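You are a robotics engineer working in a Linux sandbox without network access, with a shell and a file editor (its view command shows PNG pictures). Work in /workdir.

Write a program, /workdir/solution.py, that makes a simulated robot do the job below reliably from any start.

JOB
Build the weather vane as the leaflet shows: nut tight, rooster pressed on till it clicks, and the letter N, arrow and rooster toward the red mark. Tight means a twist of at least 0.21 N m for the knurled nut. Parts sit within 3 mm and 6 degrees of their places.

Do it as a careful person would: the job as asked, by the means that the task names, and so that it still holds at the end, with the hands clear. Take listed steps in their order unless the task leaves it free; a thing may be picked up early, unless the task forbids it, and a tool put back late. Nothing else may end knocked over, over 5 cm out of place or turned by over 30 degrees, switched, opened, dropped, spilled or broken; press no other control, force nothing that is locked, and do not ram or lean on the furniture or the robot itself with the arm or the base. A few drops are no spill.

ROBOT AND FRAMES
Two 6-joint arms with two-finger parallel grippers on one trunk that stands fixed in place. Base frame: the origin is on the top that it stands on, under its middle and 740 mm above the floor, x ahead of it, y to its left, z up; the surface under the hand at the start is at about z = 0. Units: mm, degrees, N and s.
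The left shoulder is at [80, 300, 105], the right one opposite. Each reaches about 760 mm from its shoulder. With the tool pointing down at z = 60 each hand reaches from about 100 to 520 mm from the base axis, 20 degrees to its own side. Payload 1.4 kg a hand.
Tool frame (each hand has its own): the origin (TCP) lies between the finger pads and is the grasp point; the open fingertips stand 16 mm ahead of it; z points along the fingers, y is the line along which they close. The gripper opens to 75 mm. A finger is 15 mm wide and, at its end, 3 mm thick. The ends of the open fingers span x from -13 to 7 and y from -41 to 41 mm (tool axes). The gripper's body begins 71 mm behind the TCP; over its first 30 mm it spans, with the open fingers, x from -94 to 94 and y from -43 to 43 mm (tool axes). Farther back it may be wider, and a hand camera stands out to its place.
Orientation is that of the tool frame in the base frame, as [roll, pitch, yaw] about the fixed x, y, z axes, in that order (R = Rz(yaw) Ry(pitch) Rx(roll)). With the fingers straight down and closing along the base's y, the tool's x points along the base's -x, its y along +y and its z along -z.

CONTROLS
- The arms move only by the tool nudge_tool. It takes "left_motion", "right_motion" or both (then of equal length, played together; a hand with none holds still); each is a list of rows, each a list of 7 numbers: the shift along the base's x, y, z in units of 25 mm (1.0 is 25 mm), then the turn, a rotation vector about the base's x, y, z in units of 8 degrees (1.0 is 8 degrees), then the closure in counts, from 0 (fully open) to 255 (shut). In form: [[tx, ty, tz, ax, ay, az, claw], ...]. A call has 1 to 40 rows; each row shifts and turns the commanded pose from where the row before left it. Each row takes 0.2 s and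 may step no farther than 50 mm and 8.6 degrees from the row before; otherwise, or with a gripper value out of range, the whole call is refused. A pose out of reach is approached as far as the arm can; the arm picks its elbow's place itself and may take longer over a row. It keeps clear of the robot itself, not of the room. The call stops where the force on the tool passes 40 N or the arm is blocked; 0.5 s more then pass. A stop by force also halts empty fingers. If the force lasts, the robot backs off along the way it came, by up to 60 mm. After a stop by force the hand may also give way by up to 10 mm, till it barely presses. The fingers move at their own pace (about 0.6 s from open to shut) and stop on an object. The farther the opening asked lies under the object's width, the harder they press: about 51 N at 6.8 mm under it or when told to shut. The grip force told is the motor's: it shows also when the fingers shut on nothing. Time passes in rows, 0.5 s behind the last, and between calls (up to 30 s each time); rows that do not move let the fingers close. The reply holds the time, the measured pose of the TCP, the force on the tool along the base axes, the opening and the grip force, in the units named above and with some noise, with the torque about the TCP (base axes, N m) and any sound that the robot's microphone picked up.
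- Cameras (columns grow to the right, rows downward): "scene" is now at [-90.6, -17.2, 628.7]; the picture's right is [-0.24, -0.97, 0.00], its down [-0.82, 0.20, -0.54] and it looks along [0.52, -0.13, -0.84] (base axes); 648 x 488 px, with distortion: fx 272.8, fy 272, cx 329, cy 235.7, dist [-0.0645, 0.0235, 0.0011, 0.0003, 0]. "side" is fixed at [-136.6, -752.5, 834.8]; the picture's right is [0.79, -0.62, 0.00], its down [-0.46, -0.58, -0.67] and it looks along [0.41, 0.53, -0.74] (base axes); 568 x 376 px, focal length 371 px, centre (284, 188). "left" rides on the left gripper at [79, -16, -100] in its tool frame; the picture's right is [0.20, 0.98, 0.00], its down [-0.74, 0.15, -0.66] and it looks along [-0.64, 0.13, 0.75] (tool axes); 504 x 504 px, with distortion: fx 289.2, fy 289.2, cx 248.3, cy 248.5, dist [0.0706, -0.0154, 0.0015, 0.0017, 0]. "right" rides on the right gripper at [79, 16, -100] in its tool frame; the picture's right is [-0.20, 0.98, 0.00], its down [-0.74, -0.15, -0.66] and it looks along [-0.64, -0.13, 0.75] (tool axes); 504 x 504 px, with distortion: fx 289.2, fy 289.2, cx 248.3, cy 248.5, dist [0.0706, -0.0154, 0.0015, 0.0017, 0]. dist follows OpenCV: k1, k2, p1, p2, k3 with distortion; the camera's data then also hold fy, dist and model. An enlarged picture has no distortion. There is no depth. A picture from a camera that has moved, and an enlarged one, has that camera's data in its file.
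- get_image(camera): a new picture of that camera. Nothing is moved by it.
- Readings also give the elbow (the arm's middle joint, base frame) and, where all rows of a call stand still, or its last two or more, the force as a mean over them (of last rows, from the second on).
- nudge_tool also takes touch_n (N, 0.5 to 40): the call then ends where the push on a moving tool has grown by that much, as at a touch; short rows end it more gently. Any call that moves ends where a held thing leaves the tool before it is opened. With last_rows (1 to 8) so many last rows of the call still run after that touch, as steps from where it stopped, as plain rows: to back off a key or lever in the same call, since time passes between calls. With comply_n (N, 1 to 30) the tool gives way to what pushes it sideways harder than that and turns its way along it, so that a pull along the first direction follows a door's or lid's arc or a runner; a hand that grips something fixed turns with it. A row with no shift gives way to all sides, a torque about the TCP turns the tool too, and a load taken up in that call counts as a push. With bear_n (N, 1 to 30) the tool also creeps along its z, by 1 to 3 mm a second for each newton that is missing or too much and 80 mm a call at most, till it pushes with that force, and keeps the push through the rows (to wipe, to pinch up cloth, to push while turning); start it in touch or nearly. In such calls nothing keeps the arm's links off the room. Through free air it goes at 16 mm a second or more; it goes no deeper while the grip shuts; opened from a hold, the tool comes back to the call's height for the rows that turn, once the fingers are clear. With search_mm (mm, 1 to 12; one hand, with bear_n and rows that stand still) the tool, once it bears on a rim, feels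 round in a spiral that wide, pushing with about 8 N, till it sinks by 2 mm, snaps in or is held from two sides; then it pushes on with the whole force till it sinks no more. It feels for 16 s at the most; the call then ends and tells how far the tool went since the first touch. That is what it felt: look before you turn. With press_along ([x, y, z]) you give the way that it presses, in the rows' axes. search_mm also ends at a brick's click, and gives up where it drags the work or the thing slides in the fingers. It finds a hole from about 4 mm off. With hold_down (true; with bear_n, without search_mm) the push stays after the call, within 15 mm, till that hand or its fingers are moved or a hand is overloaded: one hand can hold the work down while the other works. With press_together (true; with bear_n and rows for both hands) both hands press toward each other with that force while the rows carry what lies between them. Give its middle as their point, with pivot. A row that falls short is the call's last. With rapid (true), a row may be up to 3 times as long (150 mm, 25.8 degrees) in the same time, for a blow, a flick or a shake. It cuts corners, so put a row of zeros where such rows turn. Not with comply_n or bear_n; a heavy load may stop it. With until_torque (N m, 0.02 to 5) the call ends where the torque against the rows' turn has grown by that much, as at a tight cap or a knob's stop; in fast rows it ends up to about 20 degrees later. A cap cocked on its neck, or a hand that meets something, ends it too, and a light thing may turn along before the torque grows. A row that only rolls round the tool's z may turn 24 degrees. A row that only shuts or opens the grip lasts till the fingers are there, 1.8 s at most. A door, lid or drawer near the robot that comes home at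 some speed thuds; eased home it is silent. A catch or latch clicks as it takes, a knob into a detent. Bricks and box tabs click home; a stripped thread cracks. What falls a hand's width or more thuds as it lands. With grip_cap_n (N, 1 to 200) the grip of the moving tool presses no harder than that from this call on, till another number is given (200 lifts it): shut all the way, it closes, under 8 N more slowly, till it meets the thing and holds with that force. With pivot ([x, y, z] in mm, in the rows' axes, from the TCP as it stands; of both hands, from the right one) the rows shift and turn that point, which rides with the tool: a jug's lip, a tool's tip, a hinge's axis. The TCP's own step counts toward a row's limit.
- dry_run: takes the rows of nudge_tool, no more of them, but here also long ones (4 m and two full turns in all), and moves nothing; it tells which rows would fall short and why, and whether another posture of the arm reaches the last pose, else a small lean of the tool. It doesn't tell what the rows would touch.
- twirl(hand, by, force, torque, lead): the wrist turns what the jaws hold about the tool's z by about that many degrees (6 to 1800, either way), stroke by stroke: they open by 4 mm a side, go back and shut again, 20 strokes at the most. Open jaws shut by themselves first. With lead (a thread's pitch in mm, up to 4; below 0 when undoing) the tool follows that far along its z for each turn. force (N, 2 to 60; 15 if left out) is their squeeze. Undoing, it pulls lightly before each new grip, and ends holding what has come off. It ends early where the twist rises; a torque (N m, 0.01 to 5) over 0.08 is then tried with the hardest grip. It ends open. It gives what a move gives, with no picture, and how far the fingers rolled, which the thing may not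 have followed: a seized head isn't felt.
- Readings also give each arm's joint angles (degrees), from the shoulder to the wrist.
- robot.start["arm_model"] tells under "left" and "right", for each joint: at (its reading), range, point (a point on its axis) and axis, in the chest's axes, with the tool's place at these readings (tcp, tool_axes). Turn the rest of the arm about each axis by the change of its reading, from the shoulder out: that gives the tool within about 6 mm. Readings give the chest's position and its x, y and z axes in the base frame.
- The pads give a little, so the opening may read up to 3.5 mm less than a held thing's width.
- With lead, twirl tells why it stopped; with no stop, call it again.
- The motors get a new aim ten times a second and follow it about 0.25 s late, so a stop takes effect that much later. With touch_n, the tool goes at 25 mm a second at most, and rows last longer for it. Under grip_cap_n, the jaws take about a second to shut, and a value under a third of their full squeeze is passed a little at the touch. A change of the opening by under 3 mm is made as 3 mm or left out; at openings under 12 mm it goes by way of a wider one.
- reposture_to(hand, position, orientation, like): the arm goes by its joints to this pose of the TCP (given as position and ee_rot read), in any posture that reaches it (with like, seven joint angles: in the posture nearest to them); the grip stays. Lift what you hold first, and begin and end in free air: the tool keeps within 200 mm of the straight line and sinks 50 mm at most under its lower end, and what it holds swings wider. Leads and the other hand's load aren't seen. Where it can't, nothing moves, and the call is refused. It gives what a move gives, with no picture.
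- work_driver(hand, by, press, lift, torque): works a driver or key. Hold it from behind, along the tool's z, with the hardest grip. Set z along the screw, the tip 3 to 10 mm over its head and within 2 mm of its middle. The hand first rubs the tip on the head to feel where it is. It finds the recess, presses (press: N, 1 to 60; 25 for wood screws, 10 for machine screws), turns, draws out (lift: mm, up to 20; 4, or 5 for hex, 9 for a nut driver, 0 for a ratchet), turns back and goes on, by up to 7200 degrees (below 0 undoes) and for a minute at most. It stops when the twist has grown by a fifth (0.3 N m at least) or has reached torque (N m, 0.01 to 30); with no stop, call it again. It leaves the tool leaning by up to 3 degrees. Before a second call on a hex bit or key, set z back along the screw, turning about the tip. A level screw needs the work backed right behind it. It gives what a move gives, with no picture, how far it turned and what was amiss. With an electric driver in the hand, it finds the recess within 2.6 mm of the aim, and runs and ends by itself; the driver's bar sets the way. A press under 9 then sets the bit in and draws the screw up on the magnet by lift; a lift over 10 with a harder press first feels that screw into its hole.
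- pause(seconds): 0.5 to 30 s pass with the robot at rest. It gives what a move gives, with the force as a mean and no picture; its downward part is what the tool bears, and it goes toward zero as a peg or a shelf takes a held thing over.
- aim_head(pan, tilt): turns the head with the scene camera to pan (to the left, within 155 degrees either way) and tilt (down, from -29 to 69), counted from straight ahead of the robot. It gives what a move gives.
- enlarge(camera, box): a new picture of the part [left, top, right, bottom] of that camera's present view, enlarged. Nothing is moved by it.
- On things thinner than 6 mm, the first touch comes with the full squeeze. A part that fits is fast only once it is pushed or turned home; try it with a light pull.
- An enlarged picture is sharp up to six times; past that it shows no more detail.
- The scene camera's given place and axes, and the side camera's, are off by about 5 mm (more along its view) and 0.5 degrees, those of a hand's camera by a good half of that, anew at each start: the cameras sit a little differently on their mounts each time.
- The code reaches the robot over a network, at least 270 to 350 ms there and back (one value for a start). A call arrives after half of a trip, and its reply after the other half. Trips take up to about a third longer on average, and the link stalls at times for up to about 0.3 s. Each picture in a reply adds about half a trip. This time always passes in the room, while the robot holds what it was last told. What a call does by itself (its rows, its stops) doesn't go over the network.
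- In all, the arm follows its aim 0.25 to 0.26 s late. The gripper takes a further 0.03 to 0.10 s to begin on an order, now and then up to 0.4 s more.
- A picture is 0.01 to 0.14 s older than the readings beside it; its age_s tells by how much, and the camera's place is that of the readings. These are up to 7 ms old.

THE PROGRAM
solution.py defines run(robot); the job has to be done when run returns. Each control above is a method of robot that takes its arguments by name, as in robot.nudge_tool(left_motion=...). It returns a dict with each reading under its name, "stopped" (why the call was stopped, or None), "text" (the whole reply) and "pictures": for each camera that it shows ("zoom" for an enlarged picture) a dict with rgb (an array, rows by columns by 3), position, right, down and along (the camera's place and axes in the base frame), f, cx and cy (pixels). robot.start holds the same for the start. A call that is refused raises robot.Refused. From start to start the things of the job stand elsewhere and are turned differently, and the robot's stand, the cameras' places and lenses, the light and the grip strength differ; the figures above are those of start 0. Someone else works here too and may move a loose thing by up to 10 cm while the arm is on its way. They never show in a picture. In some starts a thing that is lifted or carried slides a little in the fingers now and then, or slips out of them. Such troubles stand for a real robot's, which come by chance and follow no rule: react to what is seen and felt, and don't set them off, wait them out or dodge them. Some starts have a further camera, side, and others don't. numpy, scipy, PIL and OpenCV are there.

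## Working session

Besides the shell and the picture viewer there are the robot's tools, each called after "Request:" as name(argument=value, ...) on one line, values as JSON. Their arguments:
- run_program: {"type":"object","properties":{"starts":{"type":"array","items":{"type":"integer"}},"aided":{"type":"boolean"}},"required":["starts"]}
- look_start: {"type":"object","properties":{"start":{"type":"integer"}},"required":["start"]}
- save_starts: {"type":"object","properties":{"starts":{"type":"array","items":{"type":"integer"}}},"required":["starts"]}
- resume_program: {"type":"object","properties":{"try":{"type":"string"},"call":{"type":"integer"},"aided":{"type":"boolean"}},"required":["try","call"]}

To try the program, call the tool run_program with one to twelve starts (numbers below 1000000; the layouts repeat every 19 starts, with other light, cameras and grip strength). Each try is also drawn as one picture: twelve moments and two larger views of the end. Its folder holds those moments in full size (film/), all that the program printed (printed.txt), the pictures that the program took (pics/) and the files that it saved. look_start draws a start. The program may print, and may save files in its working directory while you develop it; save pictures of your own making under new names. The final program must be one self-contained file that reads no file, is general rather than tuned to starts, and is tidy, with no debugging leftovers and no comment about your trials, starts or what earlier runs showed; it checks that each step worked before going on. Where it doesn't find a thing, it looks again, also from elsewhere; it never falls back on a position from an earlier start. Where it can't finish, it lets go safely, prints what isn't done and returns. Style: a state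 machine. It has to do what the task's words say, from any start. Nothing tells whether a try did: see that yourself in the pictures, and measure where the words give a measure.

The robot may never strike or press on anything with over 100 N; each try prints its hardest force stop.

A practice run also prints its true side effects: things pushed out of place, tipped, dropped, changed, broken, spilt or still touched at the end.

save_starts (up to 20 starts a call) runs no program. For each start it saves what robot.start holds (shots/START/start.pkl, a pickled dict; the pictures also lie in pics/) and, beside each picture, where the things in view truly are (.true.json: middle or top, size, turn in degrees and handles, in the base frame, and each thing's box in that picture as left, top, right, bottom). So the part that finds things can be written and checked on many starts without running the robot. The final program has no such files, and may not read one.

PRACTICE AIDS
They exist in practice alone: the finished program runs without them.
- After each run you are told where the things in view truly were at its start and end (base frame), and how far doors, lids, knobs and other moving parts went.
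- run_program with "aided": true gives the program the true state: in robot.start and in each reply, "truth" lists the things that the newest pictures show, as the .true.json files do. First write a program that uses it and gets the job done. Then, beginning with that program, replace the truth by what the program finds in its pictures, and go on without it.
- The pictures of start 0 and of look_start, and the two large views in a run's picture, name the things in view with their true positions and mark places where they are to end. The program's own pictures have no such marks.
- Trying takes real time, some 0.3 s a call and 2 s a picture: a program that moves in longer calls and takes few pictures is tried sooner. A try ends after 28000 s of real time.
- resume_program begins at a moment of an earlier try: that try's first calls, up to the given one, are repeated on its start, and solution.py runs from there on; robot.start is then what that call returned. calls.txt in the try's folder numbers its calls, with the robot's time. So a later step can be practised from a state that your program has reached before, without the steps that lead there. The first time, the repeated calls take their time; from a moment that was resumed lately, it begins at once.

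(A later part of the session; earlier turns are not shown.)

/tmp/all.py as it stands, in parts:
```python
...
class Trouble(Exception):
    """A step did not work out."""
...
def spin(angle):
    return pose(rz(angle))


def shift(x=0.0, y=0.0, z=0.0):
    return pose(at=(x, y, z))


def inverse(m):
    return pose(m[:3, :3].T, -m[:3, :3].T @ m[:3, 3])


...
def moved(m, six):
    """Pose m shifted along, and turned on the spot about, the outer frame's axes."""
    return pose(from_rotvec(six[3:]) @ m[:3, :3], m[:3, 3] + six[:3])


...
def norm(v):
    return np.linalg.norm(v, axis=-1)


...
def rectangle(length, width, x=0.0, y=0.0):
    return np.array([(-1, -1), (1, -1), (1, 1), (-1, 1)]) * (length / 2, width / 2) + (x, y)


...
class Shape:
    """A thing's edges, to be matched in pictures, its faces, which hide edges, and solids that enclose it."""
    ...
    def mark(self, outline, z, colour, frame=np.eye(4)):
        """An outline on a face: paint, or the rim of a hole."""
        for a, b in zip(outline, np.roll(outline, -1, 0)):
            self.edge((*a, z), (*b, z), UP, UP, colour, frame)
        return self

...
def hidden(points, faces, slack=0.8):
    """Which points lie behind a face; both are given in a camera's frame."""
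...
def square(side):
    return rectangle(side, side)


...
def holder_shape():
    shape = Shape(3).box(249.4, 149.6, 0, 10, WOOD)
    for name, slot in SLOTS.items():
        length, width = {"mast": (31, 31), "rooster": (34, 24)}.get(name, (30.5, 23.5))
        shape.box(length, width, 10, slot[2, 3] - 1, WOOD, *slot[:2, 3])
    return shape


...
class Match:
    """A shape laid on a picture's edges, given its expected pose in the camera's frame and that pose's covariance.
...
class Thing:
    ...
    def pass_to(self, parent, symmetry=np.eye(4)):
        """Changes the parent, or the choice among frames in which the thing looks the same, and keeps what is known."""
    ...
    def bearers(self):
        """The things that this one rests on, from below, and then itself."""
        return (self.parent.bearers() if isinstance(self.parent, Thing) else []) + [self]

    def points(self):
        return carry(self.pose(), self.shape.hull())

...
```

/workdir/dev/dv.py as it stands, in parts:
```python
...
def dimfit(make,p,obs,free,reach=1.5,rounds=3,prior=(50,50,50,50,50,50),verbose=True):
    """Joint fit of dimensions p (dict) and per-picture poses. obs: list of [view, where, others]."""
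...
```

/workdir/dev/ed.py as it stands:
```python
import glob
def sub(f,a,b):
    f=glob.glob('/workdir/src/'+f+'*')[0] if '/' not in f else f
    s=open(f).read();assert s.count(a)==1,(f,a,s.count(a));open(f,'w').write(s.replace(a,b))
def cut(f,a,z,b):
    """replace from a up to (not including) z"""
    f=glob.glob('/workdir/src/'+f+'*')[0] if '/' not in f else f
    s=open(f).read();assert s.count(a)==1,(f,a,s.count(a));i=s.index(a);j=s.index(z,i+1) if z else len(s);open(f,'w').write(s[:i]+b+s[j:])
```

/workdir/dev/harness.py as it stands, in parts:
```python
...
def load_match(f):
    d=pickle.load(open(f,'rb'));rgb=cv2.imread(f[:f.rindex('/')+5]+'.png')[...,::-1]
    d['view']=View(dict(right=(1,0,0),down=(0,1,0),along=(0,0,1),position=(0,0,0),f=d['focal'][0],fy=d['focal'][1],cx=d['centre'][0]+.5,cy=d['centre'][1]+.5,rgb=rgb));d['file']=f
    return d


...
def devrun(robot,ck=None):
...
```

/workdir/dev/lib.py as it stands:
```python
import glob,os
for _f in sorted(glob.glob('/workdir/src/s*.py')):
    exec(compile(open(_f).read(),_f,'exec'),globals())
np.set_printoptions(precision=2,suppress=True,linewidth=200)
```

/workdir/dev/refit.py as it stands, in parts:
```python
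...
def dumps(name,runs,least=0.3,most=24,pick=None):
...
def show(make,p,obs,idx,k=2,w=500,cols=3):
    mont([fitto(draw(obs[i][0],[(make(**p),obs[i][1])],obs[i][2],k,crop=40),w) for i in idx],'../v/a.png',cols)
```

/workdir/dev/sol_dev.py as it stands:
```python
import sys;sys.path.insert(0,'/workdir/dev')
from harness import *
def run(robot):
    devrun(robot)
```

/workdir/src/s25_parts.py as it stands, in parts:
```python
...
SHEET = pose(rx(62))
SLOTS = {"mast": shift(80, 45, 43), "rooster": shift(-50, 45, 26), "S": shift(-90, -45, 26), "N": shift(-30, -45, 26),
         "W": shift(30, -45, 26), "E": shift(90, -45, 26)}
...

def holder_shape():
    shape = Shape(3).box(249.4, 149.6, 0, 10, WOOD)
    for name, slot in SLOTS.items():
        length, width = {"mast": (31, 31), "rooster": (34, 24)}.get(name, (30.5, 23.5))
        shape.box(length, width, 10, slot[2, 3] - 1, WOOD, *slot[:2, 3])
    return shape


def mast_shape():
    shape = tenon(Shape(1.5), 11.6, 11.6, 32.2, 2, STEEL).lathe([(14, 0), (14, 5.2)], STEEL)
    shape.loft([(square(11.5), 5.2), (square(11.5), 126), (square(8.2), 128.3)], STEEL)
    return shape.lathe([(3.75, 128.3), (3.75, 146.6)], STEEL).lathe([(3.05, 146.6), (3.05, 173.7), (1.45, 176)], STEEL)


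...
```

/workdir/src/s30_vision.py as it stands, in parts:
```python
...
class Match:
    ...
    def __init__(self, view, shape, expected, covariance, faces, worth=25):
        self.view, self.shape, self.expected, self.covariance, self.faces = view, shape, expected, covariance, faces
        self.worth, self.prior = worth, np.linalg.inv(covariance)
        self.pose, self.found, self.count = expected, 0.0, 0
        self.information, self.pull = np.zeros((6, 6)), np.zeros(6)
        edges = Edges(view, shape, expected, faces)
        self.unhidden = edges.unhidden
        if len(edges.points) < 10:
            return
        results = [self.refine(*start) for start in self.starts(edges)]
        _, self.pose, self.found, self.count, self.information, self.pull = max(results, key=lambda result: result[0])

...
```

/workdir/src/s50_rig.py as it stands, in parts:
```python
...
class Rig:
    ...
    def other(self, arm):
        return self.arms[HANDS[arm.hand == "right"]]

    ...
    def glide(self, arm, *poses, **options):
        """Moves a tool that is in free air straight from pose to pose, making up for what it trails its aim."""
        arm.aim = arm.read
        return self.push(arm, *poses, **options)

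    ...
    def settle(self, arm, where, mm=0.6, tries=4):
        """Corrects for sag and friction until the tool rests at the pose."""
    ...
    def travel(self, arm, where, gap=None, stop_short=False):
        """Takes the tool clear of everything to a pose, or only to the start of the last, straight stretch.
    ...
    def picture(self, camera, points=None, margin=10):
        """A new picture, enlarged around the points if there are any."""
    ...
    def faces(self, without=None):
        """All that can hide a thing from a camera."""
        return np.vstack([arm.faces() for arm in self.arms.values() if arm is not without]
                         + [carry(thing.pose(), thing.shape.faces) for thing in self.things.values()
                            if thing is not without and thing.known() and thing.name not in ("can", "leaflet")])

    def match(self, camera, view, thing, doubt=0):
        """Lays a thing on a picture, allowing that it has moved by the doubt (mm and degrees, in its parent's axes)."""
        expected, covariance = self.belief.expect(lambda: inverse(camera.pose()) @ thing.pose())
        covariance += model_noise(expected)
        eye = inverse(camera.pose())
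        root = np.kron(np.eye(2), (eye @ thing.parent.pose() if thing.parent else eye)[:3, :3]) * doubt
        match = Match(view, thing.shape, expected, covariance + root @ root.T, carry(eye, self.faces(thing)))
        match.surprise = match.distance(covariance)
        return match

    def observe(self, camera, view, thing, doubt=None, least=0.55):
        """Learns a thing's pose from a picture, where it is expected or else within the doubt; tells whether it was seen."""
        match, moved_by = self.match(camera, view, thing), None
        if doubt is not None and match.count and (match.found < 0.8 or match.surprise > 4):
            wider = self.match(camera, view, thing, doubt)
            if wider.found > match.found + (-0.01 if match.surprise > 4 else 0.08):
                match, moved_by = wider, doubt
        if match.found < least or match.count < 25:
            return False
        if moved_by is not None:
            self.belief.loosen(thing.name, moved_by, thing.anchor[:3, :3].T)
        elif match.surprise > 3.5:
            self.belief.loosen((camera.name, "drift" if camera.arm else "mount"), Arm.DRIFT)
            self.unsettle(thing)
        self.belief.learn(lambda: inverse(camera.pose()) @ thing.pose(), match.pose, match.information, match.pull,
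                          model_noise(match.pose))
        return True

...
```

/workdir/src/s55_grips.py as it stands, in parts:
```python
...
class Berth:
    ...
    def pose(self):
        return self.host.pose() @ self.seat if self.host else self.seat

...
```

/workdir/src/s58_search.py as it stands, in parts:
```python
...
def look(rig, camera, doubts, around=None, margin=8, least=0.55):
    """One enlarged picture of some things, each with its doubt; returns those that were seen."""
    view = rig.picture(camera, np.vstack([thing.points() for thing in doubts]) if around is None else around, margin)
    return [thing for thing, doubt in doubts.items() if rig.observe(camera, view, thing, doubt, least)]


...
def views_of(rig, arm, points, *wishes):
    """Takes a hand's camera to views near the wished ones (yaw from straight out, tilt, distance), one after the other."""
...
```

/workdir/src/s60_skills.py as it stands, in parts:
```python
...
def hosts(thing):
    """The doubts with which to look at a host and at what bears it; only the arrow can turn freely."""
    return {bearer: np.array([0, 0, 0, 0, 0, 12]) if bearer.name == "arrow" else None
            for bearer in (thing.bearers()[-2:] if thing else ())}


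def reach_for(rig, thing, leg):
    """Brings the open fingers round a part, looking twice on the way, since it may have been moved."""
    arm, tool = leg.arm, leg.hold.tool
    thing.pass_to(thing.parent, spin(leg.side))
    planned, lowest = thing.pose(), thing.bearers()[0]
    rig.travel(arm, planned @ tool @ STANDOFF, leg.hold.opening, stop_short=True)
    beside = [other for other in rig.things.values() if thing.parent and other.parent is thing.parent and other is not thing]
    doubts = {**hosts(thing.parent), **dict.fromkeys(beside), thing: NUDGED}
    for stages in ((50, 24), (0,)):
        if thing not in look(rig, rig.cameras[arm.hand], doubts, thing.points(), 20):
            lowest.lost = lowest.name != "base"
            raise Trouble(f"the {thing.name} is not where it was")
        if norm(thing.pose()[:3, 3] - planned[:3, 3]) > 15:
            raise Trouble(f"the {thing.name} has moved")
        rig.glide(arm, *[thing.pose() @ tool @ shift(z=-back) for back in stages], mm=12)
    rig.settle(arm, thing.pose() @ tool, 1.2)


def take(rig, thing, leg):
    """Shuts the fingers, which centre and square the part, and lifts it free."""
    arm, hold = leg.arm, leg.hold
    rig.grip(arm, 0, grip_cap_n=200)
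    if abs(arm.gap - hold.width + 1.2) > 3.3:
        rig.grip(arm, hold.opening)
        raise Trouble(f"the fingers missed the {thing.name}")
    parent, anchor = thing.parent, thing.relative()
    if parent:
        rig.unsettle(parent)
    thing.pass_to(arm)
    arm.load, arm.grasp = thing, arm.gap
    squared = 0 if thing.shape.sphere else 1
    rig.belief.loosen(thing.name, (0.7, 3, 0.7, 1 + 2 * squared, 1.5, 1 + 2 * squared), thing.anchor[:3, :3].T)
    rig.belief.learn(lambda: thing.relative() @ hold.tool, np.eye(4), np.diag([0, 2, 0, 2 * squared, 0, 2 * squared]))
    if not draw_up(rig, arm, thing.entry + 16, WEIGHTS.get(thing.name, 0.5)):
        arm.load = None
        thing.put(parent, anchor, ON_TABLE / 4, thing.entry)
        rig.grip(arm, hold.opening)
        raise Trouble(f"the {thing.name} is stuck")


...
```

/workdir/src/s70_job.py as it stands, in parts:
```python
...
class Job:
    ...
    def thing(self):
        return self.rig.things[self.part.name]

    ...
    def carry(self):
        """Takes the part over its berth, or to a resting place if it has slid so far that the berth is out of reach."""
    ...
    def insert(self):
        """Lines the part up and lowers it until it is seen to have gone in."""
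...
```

View /workdir/v/a.png

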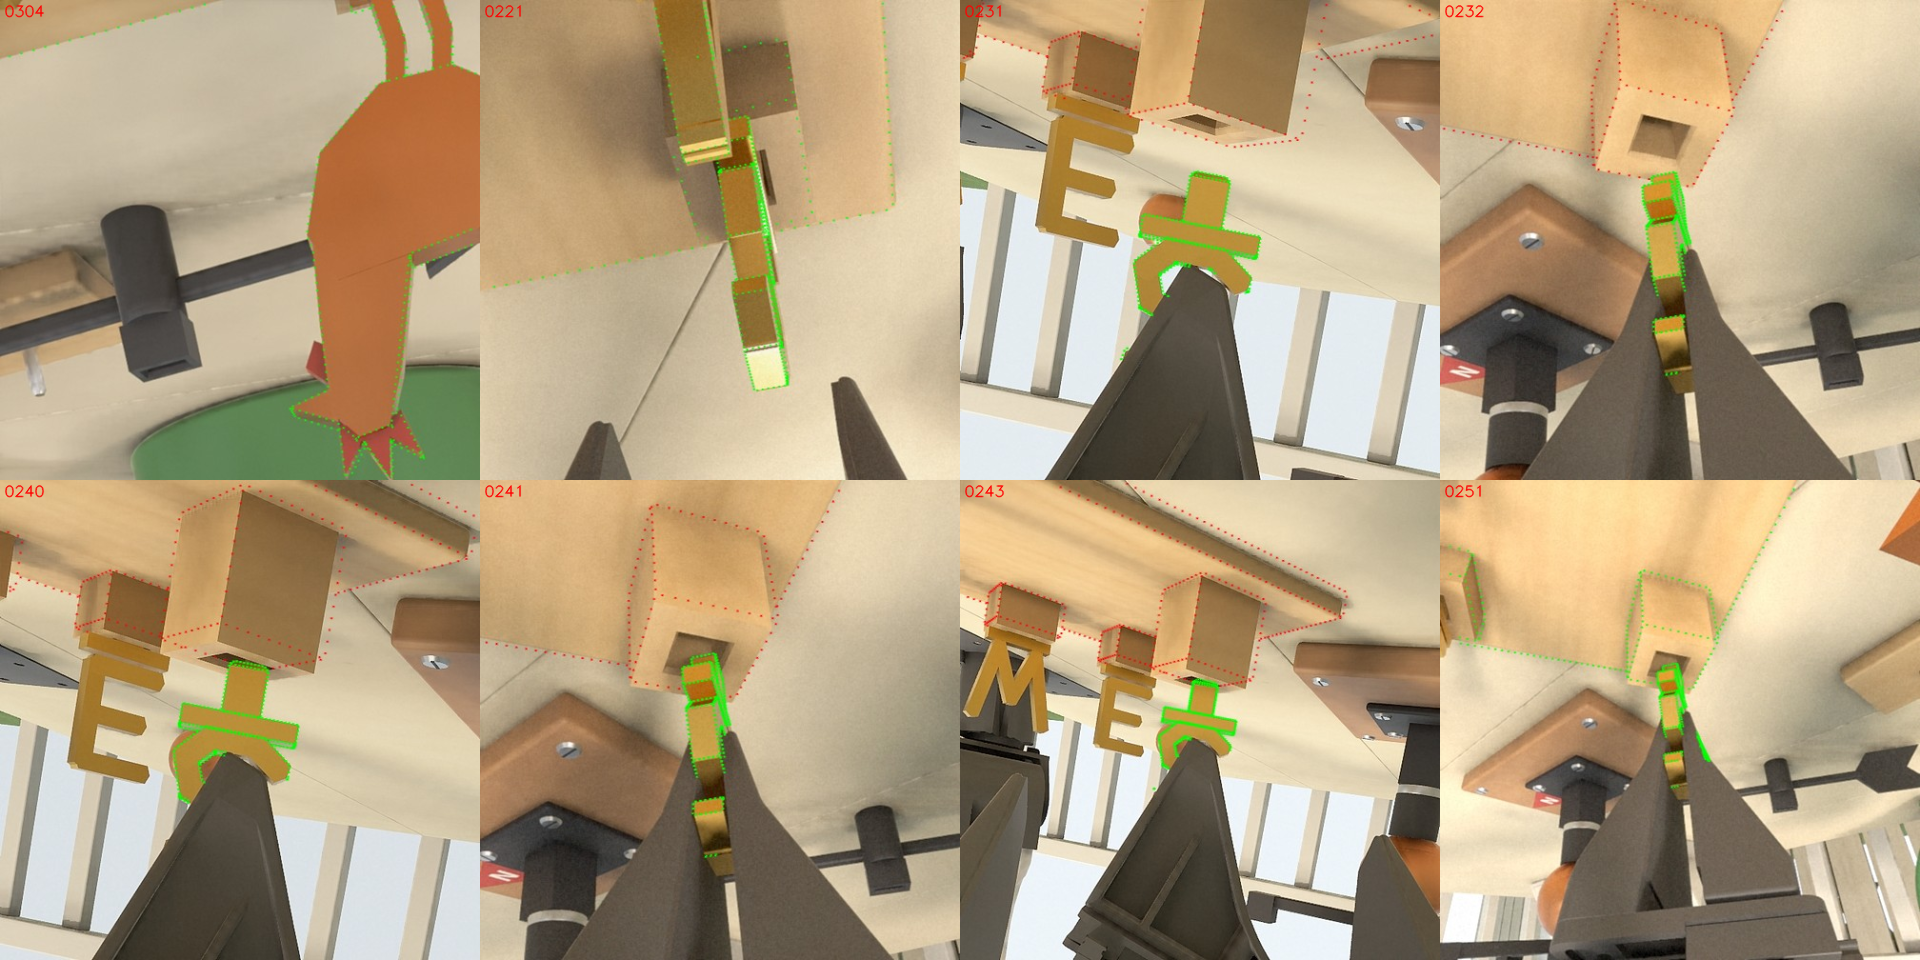

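```bash
cd /workdir && cat dev/dv.py dev/refit.py; sed -n 1,30p dev/devrob.py; ls runs/023_start4/m | grep holder | tr '\n' ' '; ls runs/023_start9/m | grep holder | tr '\n' ' '
```

```text
from devrob import *
from oldfit import fit,edges_of,best_shift_old
sys_path=None
import sys;sys.path.insert(0,'/workdir')
from mont import mont
def draw(view,things,others=[],scale=1,gamma=0.7,crop=None,col=(0,255,0),most=3000):
    im=(255*(view.rgb[...,::-1]/255.)**gamma).astype(np.uint8)
    im=cv2.resize(im,None,fx=scale,fy=scale,interpolation=cv2.INTER_CUBIC)
    es=edges_of(view,list(things),list(others),most) if things else []
    for e in es:
        for u in e.pixels:
            u=(u+0.5)*scale-0.5;cv2.circle(im,(int(u[0]*16),int(u[1]*16)),8,col,-1,cv2.LINE_AA,4)
    if crop and es:
        P=np.vstack([e.pixels for e in es])*scale
        if len(P):
            a=np.maximum(P.min(0)-crop,0).astype(int);b=(P.max(0)+crop).astype(int);im=im[a[1]:b[1],a[0]:b[0]]
    return im
def fitto(im,w,h=None):
    h=h or w;s=min(w/im.shape[1],h/im.shape[0]);return cv2.resize(im,None,fx=s,fy=s,interpolation=cv2.INTER_AREA if s<1 else cv2.INTER_CUBIC)
def readpose(st,h):
    a=st[h+'_ee_rot'];return pose(rz(a[2])@ry(a[1])@rx(a[0]),st[h+'_position'])
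def info(*s): return np.diag(1/np.array(s,float)**2)
def finger0(gap,s):
    F=Shape()
    F.prism([(7,16),(-10,16),(-60,-48),(-94,-62),(-94,-70),(12,-70)],0,4,BLACK,pose(rx(90),(0,s*gap/2+(4 if s>0 else 0),0)))
    F.prism([(s*gap/2,16),(s*(gap/2+3),16),(s*(gap/2+8),-7),(s*(gap/2+25),-48),(s*(gap/2+25),-70),(s*gap/2,-70)],0,11,BLACK,pose(np.array([[0,0,1],[1,0,0],[0,1,0.]])))
    F.box(104,90,-100,-64,BLACK,-41)
    return F
def dimfit(make,p,obs,free,reach=1.5,rounds=3,prior=(50,50,50,50,50,50),verbose=True):
    """Joint fit of dimensions p (dict) and per-picture poses. obs: list of [view, where, others]."""
    p=dict(p)
    for it in range(rounds):
        sh=make(**p);A=np.eye(len(free))*0.05;b=np.zeros(len(free))
        alt=[]
        for k in free:
            q=dict(p);q[k]+=0.01;alt.append(make(**q))
        sup=[]
        for o in obs:
            view,where,others=o[:3];pr=o[3] if len(o)>3 else prior
            x,_,es=fit(lambda x:[(view,[(sh,moved(where,x))],others)],np.zeros(6),np.zeros(6),info(*pr),(reach,))
            o[1]=where=moved(where,x);sup.append(es[0].found)
            if es[0].found<0.4: continue
            e=edges_of(view,[(sh,where)],others,1500)[0];e.search(max(3,reach*e.scale))
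            miss,w,J=e.pull(where,max(1.2,0.35*e.scale));eye=inverse(where)[:3,3]
            from scipy.spatial import cKDTree
            P0=sh.outline_from(eye)[0];cols=[]
            for s2 in alt:
                P1=s2.outline_from(eye)[0];dd,ii=cKDTree(P1).query(e.points);dP=(P1[ii]-e.points)*(dd<0.05)[:,None]/0.01
                cols.append(dot(J[:,:3],dP@where[:3,:3].T))
            K=np.array(cols).T;w=w/np.hypot(0.4,0.12*e.scale)**2*25/w.sum()
            H=J.T@(J*w[:,None])+info(*pr);X=J.T@(K*w[:,None]);S=np.linalg.solve(H,X)
            A+=K.T@(K*w[:,None])-X.T@S;b+=K.T@(w*miss)-S.T@(J.T@(w*miss))
        dx=np.linalg.solve(A,b)*1.3
        for k,v in zip(free,dx): p[k]+=float(np.clip(v,-1.5,1.5))
    if verbose: print({k:(round(p[k],2),round(float(s),2)) for k,s in zip(free,np.sqrt(np.diag(np.linalg.inv(A))))},'support',np.round(np.percentile(sup,[0,25,50,100]),2))
    return p
_slopes0=View.slopes;_recent=[]
def _slopes(self,blur):
    if self in _recent: _recent.remove(self)
    _recent.append(self)
    while len(_recent)>10: _recent.pop(0)._slopes={}
    return _slopes0(self,blur)
View.slopes=_slopes
from harness import *
from dv import dimfit,draw,fitto,mont
def dumps(name,runs,least=0.3,most=24,pick=None):
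    fs=[f for r in runs for f in sorted(glob.glob(f'../runs/{r}*/m/*_{name}.pkl'))]
    if pick: fs=[f for f in fs if int(os.path.basename(f)[:4]) in pick]
    obs=[]
    for f in fs[::max(1,len(fs)//most)]:
        d=load_match(f)
        if d['found']<least: continue
        F=Shape();F.faces=d['faces'].astype(float);obs.append([d['view'],d['pose'],[(F,np.eye(4))],(3,3,3,1,1,1)])
    return obs
def show(make,p,obs,idx,k=2,w=500,cols=3):
    mont([fitto(draw(obs[i][0],[(make(**p),obs[i][1])],obs[i][2],k,crop=40),w) for i in idx],'../v/a.png',cols)
from lib import *
import pickle,json
class Dev:
    """Exploration helper (uses truth)."""
    def __init__(s,robot):
        s.r=robot;s.last=robot.start;s.claw={'left':0,'right':0};s.log=[];s.truth={};s.note(robot.start)
        s.cam=dict(robot.start.get('pictures',{}));s.extra=[];s.load={h:np.zeros((0,4)) for h in HANDS};s.skip=set()
        s.mount={h:inverse(s.pose(h))@campose(s.cam[h]) for h in HANDS if h in s.cam}
    def note(s,r):
        for t in r.get('truth') or []: s.truth[t['name']]=t
        if 'left_position' in r: s.last=r
        return r
    def pose(s,h):
        a=s.last[h+'_ee_rot'];return pose(rz(a[2])@ry(a[1])@rx(a[0]),s.last[h+'_position'])
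    def q(s,h): return backward(h,s.pose(h))
    def solids(s):
        o=list(s.extra)
        for n,t in s.truth.items():
            if n in s.skip: continue
            F=pose(rz(t['yaw']),t['centre'])
            if 'leaflet' in n: o.append(Solid(F@pose(rx(-36)),420,20,330))
            elif 'can' in n: o+=[Solid(F@shift(x=70),260,150,302),Solid(F,459,40,302)]
            else: o.append(Solid(F,*t['size']))
        return o
    def space(s,h):
        return Space(h,s.last[h+'_finger_gap'],s.solids(),s.q(HANDS[h=='right']),s.load[h])
    def rows(s,h,Ms,**kw):
        cur=s.pose(h);rows=[]
        for M in Ms:
            d=difference(M,cur);rows.append([float(x) for x in np.r_[d[:3]/25,d[3:]/8]]+[s.claw[h]]);cur=M
0008_holder.pkl 0061_holder.pkl 0221_holder.pkl 0223_holder.pkl 0231_holder.pkl 0232_holder.pkl 0234_holder.pkl 0235_holder.pkl 0240_holder.pkl 0241_holder.pkl 0243_holder.pkl 0244_holder.pkl 0245_holder.pkl 0247_holder.pkl 0248_holder.pkl 0250_holder.pkl 0251_holder.pkl 0252_holder.pkl 0008_holder.pkl 0040_holder.pkl 0042_holder.pkl 0255_holder.pkl 0257_holder.pkl 0304_holder.pkl 0311_holder.pkl 0313_holder.pkl 
```

```bash
cd /workdir/dev && cat > h1.py <<'EOF'
from refit import *
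def make(L=249.4,W=149.6,H=10,m=28,mh=43,mx=80,my=45,hole=13,ll=28,lw=22,lh=25.5,ly=-45,rl=32,rw=22,rh=25.5,rxx=-50,ryy=45):
    s=Shape(1.5).box(L,W,0,H,WOOD).box(m,m,H,mh,WOOD,mx,my).mark(rectangle(hole,hole,mx,my),mh,WOOD)
    for x in (-90,-30,30,90): s.box(ll,lw,H,lh,WOOD,x,ly)
    return s.box(rl,rw,H,rh,WOOD,rxx,ryy)
import inspect as I
p={k:v.default for k,v in I.signature(make).parameters.items()}
obs=dumps('holder',['023_start4'],0.3,40,pick=[8,221,223,231,232,234,235,240,243,244])+dumps('holder',['023_start9'],0.3,40,pick=[8,255,257,311])+dumps('holder',['020','019','018','017'],0.45,12)
print(len(obs))
for o in obs: o[3]=(6,6,6,2,2,2)
free=['m','mh','mx','my','hole','ll','lw','lh','ly','rl','rw','rh','rxx','ryy','H','L','W']
for r in (3,2,1.5): p=dimfit(make,p,obs,free,r,3)
show(make,p,obs,[0,1,3,4,6,7,10,11,12],1,500)
EOF
time python3 h1.py
```

```text
26
{'m': (29.09, 0.05), 'mh': (45.31, 0.11), 'mx': (79.61, 0.07), 'my': (45.06, 0.07), 'hole': (14.33, 0.13), 'll': (28.16, 0.06), 'lw': (22.85, 0.07), 'lh': (27.88, 0.11), 'ly': (-45.1, 0.08), 'rl': (32.01, 0.14), 'rw': (23.49, 0.21), 'rh': (27.57, 0.17), 'rxx': (-50.31, 0.09), 'ryy': (45.16, 0.13), 'H': (9.99, 0.1), 'L': (249.13, 0.14), 'W': (149.93, 0.17)} support [0.44 0.53 0.6  0.83]
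{'m': (29.01, 0.05), 'mh': (46.36, 0.12), 'mx': (79.87, 0.07), 'my': (44.99, 0.07), 'hole': (14.57, 0.12), 'll': (28.16, 0.06), 'lw': (23.85, 0.06), 'lh': (29.05, 0.12), 'ly': (-44.91, 0.07), 'rl': (31.91, 0.14), 'rw': (24.33, 0.1), 'rh': (29.04, 0.16), 'rxx': (-50.24, 0.09), 'ryy': (45.43, 0.09), 'H': (10.76, 0.11), 'L': (249.18, 0.14), 'W': (149.89, 0.16)} support [0.49 0.6  0.72 0.9 ]
{'m': (29.01, 0.05), 'mh': (46.38, 0.12), 'mx': (79.9, 0.07), 'my': (45.04, 0.07), 'hole': (14.58, 0.12), 'll': (28.15, 0.06), 'lw': (23.95, 0.06), 'lh': (29.08, 0.12), 'ly': (-44.91, 0.07), 'rl': (31.88, 0.14), 'rw': (24.32, 0.1), 'rh': (29.1, 0.16), 'rxx': (-50.22, 0.09), 'ryy': (45.45, 0.09), 'H': (10.8, 0.11), 'L': (249.14, 0.14), 'W': (149.97, 0.16)} support [0.49 0.6  0.71 0.91]
real	0m13.192s
user	0m16.399s
sys	0m0.215s
```

View /workdir/v/a.png

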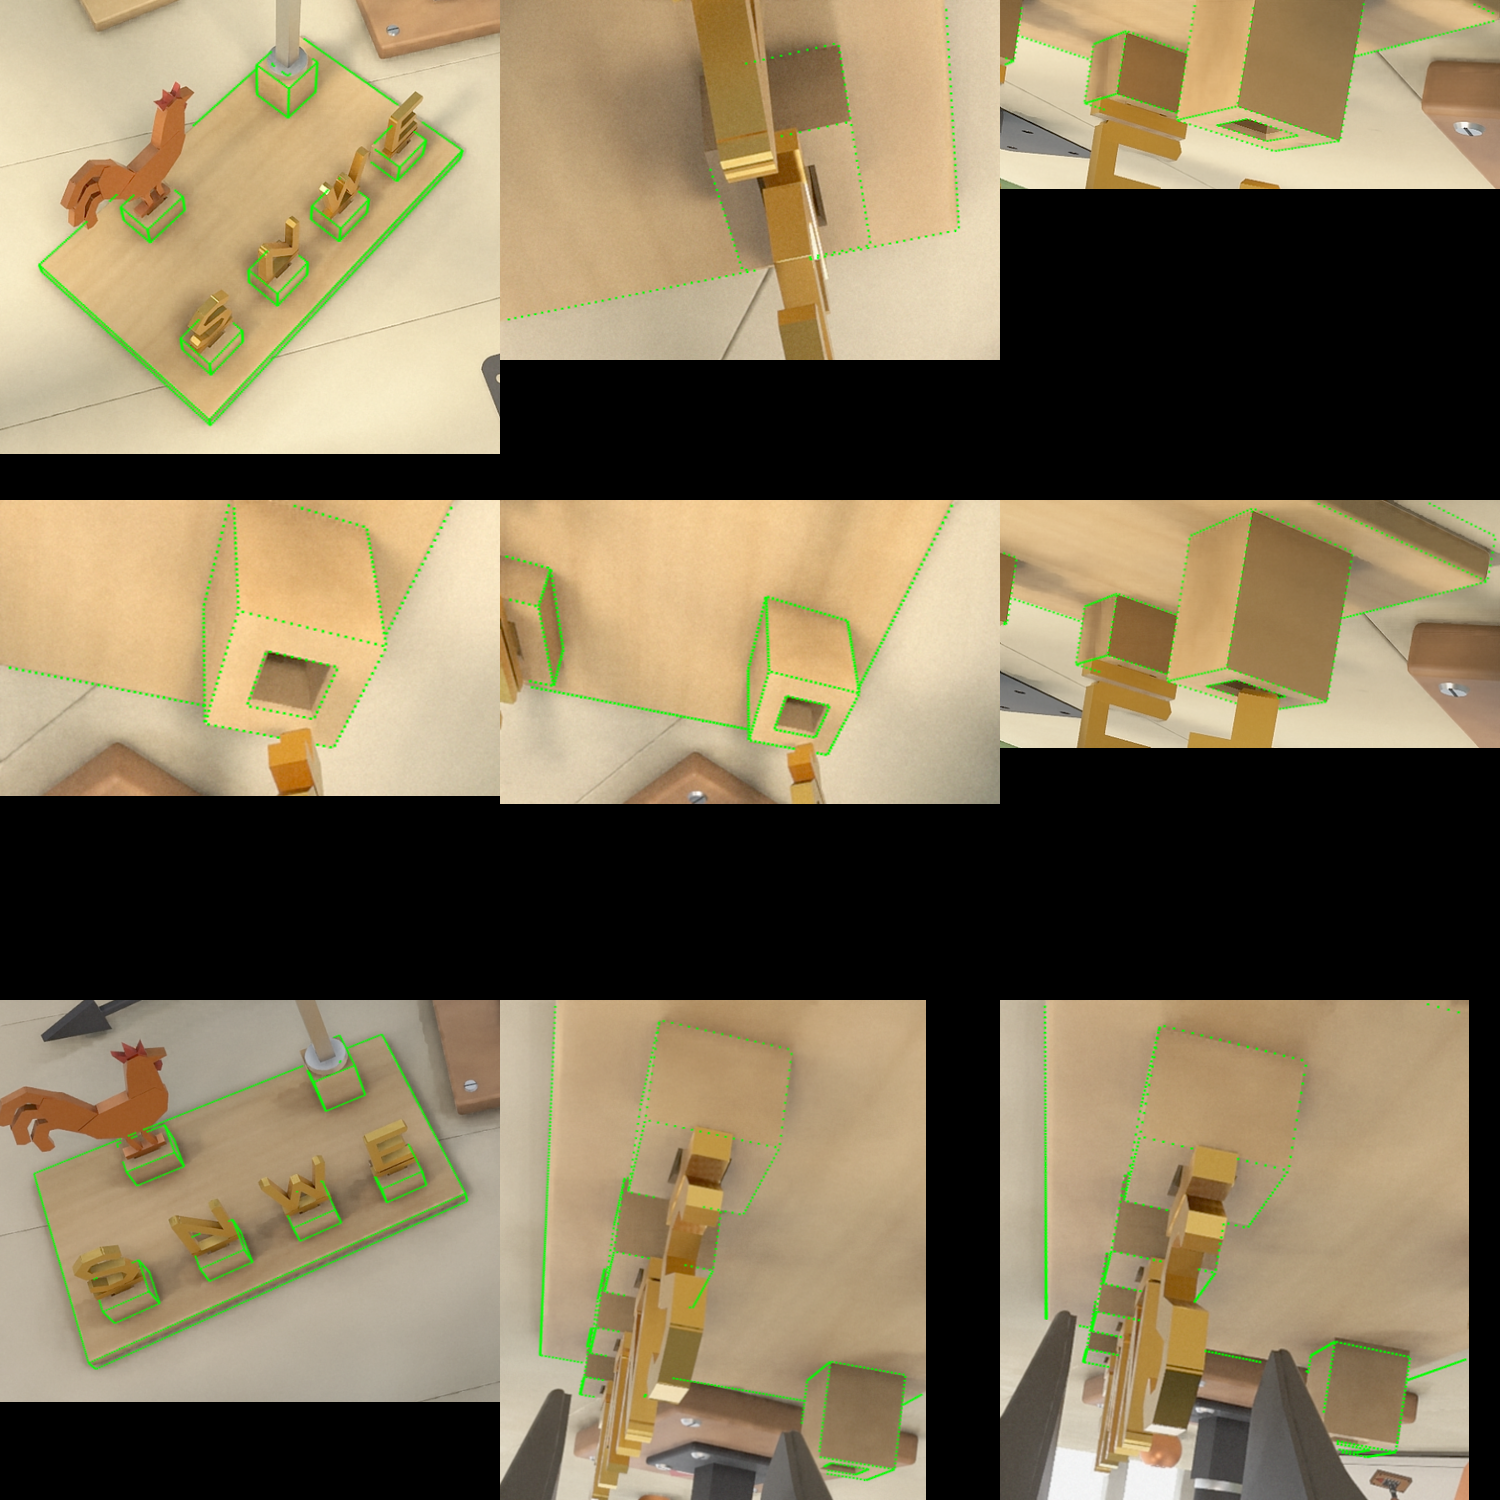

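```bash
cd /workdir/dev && cat > e1.py <<'EOF'
from ed import *
cut('s25','def holder_shape','def mast_shape','''def holder_shape():
    shape = Shape(2).box(249.4, 149.8, 0, 8, WOOD)
    for name, slot in SLOTS.items():
        length, width = {"mast": (29, 29), "rooster": (32, 24)}.get(name, (28, 24))
        shape.box(length, width, 8, slot[2, 3], WOOD, *slot[:2, 3])
    return shape.mark(square(14.3), 0, WOOD, SLOTS["mast"])


''')
sub('s25','"mast": shift(80, 45, 43)','"mast": shift(80, 45, 43.3)')
EOF
python3 e1.py && cat > h2.py <<'EOF'
from refit import *
import collections
for run in ('023_start4','023_start9'):
  o=[]
  for f in sorted(glob.glob(f'../runs/{run}/m/*_holder.pkl')):
    d=load_match(f)
    m=Match(d['view'],SHAPES['holder'],d['expected'],d['covariance']+np.diag([4,4,4,0,0,0]),d['faces'].astype(float))
    o.append('%s %.2f>%.2f'%(os.path.basename(f)[:4],d['found'],m.found))
  print(' | '.join(o))
EOF
python3 h2.py
```

```text
0008 0.60>0.70 | 0061 0.71>0.86 | 0221 0.60>0.83 | 0223 0.73>0.85 | 0231 0.42>0.91 | 0232 0.55>0.89 | 0234 0.47>0.68 | 0235 0.59>0.89 | 0240 0.40>0.85 | 0241 0.48>0.85 | 0243 0.45>0.67 | 0244 0.59>0.87 | 0245 0.44>0.77 | 0247 0.39>0.85 | 0248 0.49>0.81 | 0250 0.32>0.67 | 0251 0.61>0.89 | 0252 0.48>0.75
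0008 0.56>0.66 | 0040 0.39>0.40 | 0042 0.11>0.51 | 0255 0.45>0.77 | 0257 0.54>0.78 | 0304 1.00>1.00 | 0311 0.60>0.68 | 0313 0.95>0.91
```

```bash
cd /workdir/dev && cat > e1.py <<'EOF'
from ed import *
cut('s60','def reach_for','def take','''def reach_for(rig, thing, leg):
    """Brings the open fingers round a part, looking on the way, since it may have been moved."""
    arm, tool, camera = leg.arm, leg.hold.tool, rig.cameras[leg.arm.hand]
    thing.pass_to(thing.parent, spin(leg.side))
    planned, lowest = thing.pose(), thing.bearers()[0]
    beside = [other for other in rig.things.values() if thing.parent and other.parent is thing.parent and other is not thing]

    def look_again():
        if thing not in look(rig, camera, {**hosts(thing.parent), **dict.fromkeys(beside), thing: NUDGED}, thing.points(), 20):
            lowest.lost = lowest.name != "base"
            raise Trouble(f"the {thing.name} is not where it was")
        if norm(thing.pose()[:3, 3] - planned[:3, 3]) > 15:
            raise Trouble(f"the {thing.name} has moved")

    rig.travel(arm, planned @ tool @ STANDOFF, leg.hold.opening, stop_short=True)
    if not rig.in_view(camera, thing):
        for _ in views_of(rig, arm, thing.points(), (0, 25, 220)):
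            look_again()
        rig.travel(arm, thing.pose() @ tool @ STANDOFF, leg.hold.opening)
    for stages in ((50, 24), (0,)):
        look_again()
        rig.glide(arm, *[thing.pose() @ tool @ shift(z=-back) for back in stages], mm=12)
    rig.settle(arm, thing.pose() @ tool, 1.2)


''')
sub('s50','''    def match(self, camera''','''    def in_view(self, camera, thing):
        """Whether a good part of a thing should show in a camera's picture."""
        eye, pixels = inverse(camera.pose()), camera.pixels(thing.points())
        inside = ((pixels > 10) & (pixels < camera.size - 10)).all(1)
        return (inside & ~hidden(carry(eye, thing.points()), carry(eye, self.faces(thing)))).mean() > 0.4

    def match(self, camera''')
sub('s50','''            if wider.found > match.found + (-0.01 if match.surprise > 4 else 0.08):''','''            if wider.found * min(wider.count / match.count / 0.85, 1) > match.found + (-0.01 if match.surprise > 4 else 0.08):''')
sub('s30','''        _, self.pose, self.found, self.count, self.information, self.pull = max(results, key=lambda result: result[0])''',
'''        most = max(result[3] for result in results)
        best = max(results, key=lambda result: result[0] * min(result[3] / (0.85 * most + 1), 1))
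        _, self.pose, self.found, self.count, self.information, self.pull = best''')
EOF
python3 e1.py; cd ..; cat > dev/mk.sh <<'EOF'
#!/bin/bash
# mk.sh [checkpoint path] : writes the dev stub
if [ -z "$1" ]; then cp /workdir/dev/sol_dev.py /workdir/solution.py; else
cat > /workdir/solution.py <<EOT
import sys;sys.path.insert(0,'/workdir/dev')
from harness import *
def run(robot):
    devrun(robot,'$(realpath $1)')
EOT
fi
EOF
chmod +x dev/mk.sh; ls runs/023_start9/ck* runs/023_start4/ck* | xargs -n1 basename | tr '\n' ' '; cd dev; python3 sim.py 12 15 5
```

```text
ck_0056_choose_mast.pkl ck_0069_insert_mast.pkl ck_0106_choose_sleeve.pkl ck_0120_insert_sleeve.pkl ck_0143_choose_largeball.pkl ck_0157_insert_largeball.pkl ck_0179_choose_cross.pkl ck_0193_insert_cross.pkl ck_0217_choose_S.pkl ck_0230_insert_S.pkl ck_0254_recover_S.pkl ck_0256_finish_S.pkl ck_0037_choose_mast.pkl ck_0049_insert_mast.pkl ck_0147_choose_sleeve.pkl ck_0160_insert_sleeve.pkl ck_0173_choose_largeball.pkl ck_0187_insert_largeball.pkl ck_0209_choose_cross.pkl ck_0223_insert_cross.pkl ck_0251_choose_S.pkl ck_0266_insert_S.pkl ck_0300_choose_N.pkl ck_0304_recover_N.pkl ck_0306_choose_N.pkl ck_0311_choose_N.pkl ck_0313_finish_N.pkl 12 mas:L64/0.4 sle:L46/1.6 lar:L46/1.4 cro:L46/0.5 S:Le20/1.7 N:L32/2.8 W:L36/0.7 E:L32/0.5 sma:R42/0.5 nut:R42/1.1 arr:L42/0.3@345 roo:NONE 19.5s
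15 mas:L64/0.5 sle:L46/1.8 lar:L46/1.4 cro:R46/0.8 S:Le24/1.7 N:Le44/2.5 W:L44/0.9 E:L36/0.7 sma:R42/0.4 nut:L38/0.9 arr:L42/0.3@330 roo:NONE 19.2s
5 mas:R64/0.3 sle:R46/2.1 lar:R46/1.4 cro:R38/0.4 S:L48/0.8 N:Re32/1.7 W:R32/0.1 E:L28/0.2>R32/0.4 sma:R34/0.2 nut:R30/0.9 arr:NONE roo:R48/0.7@285 13.6s
```

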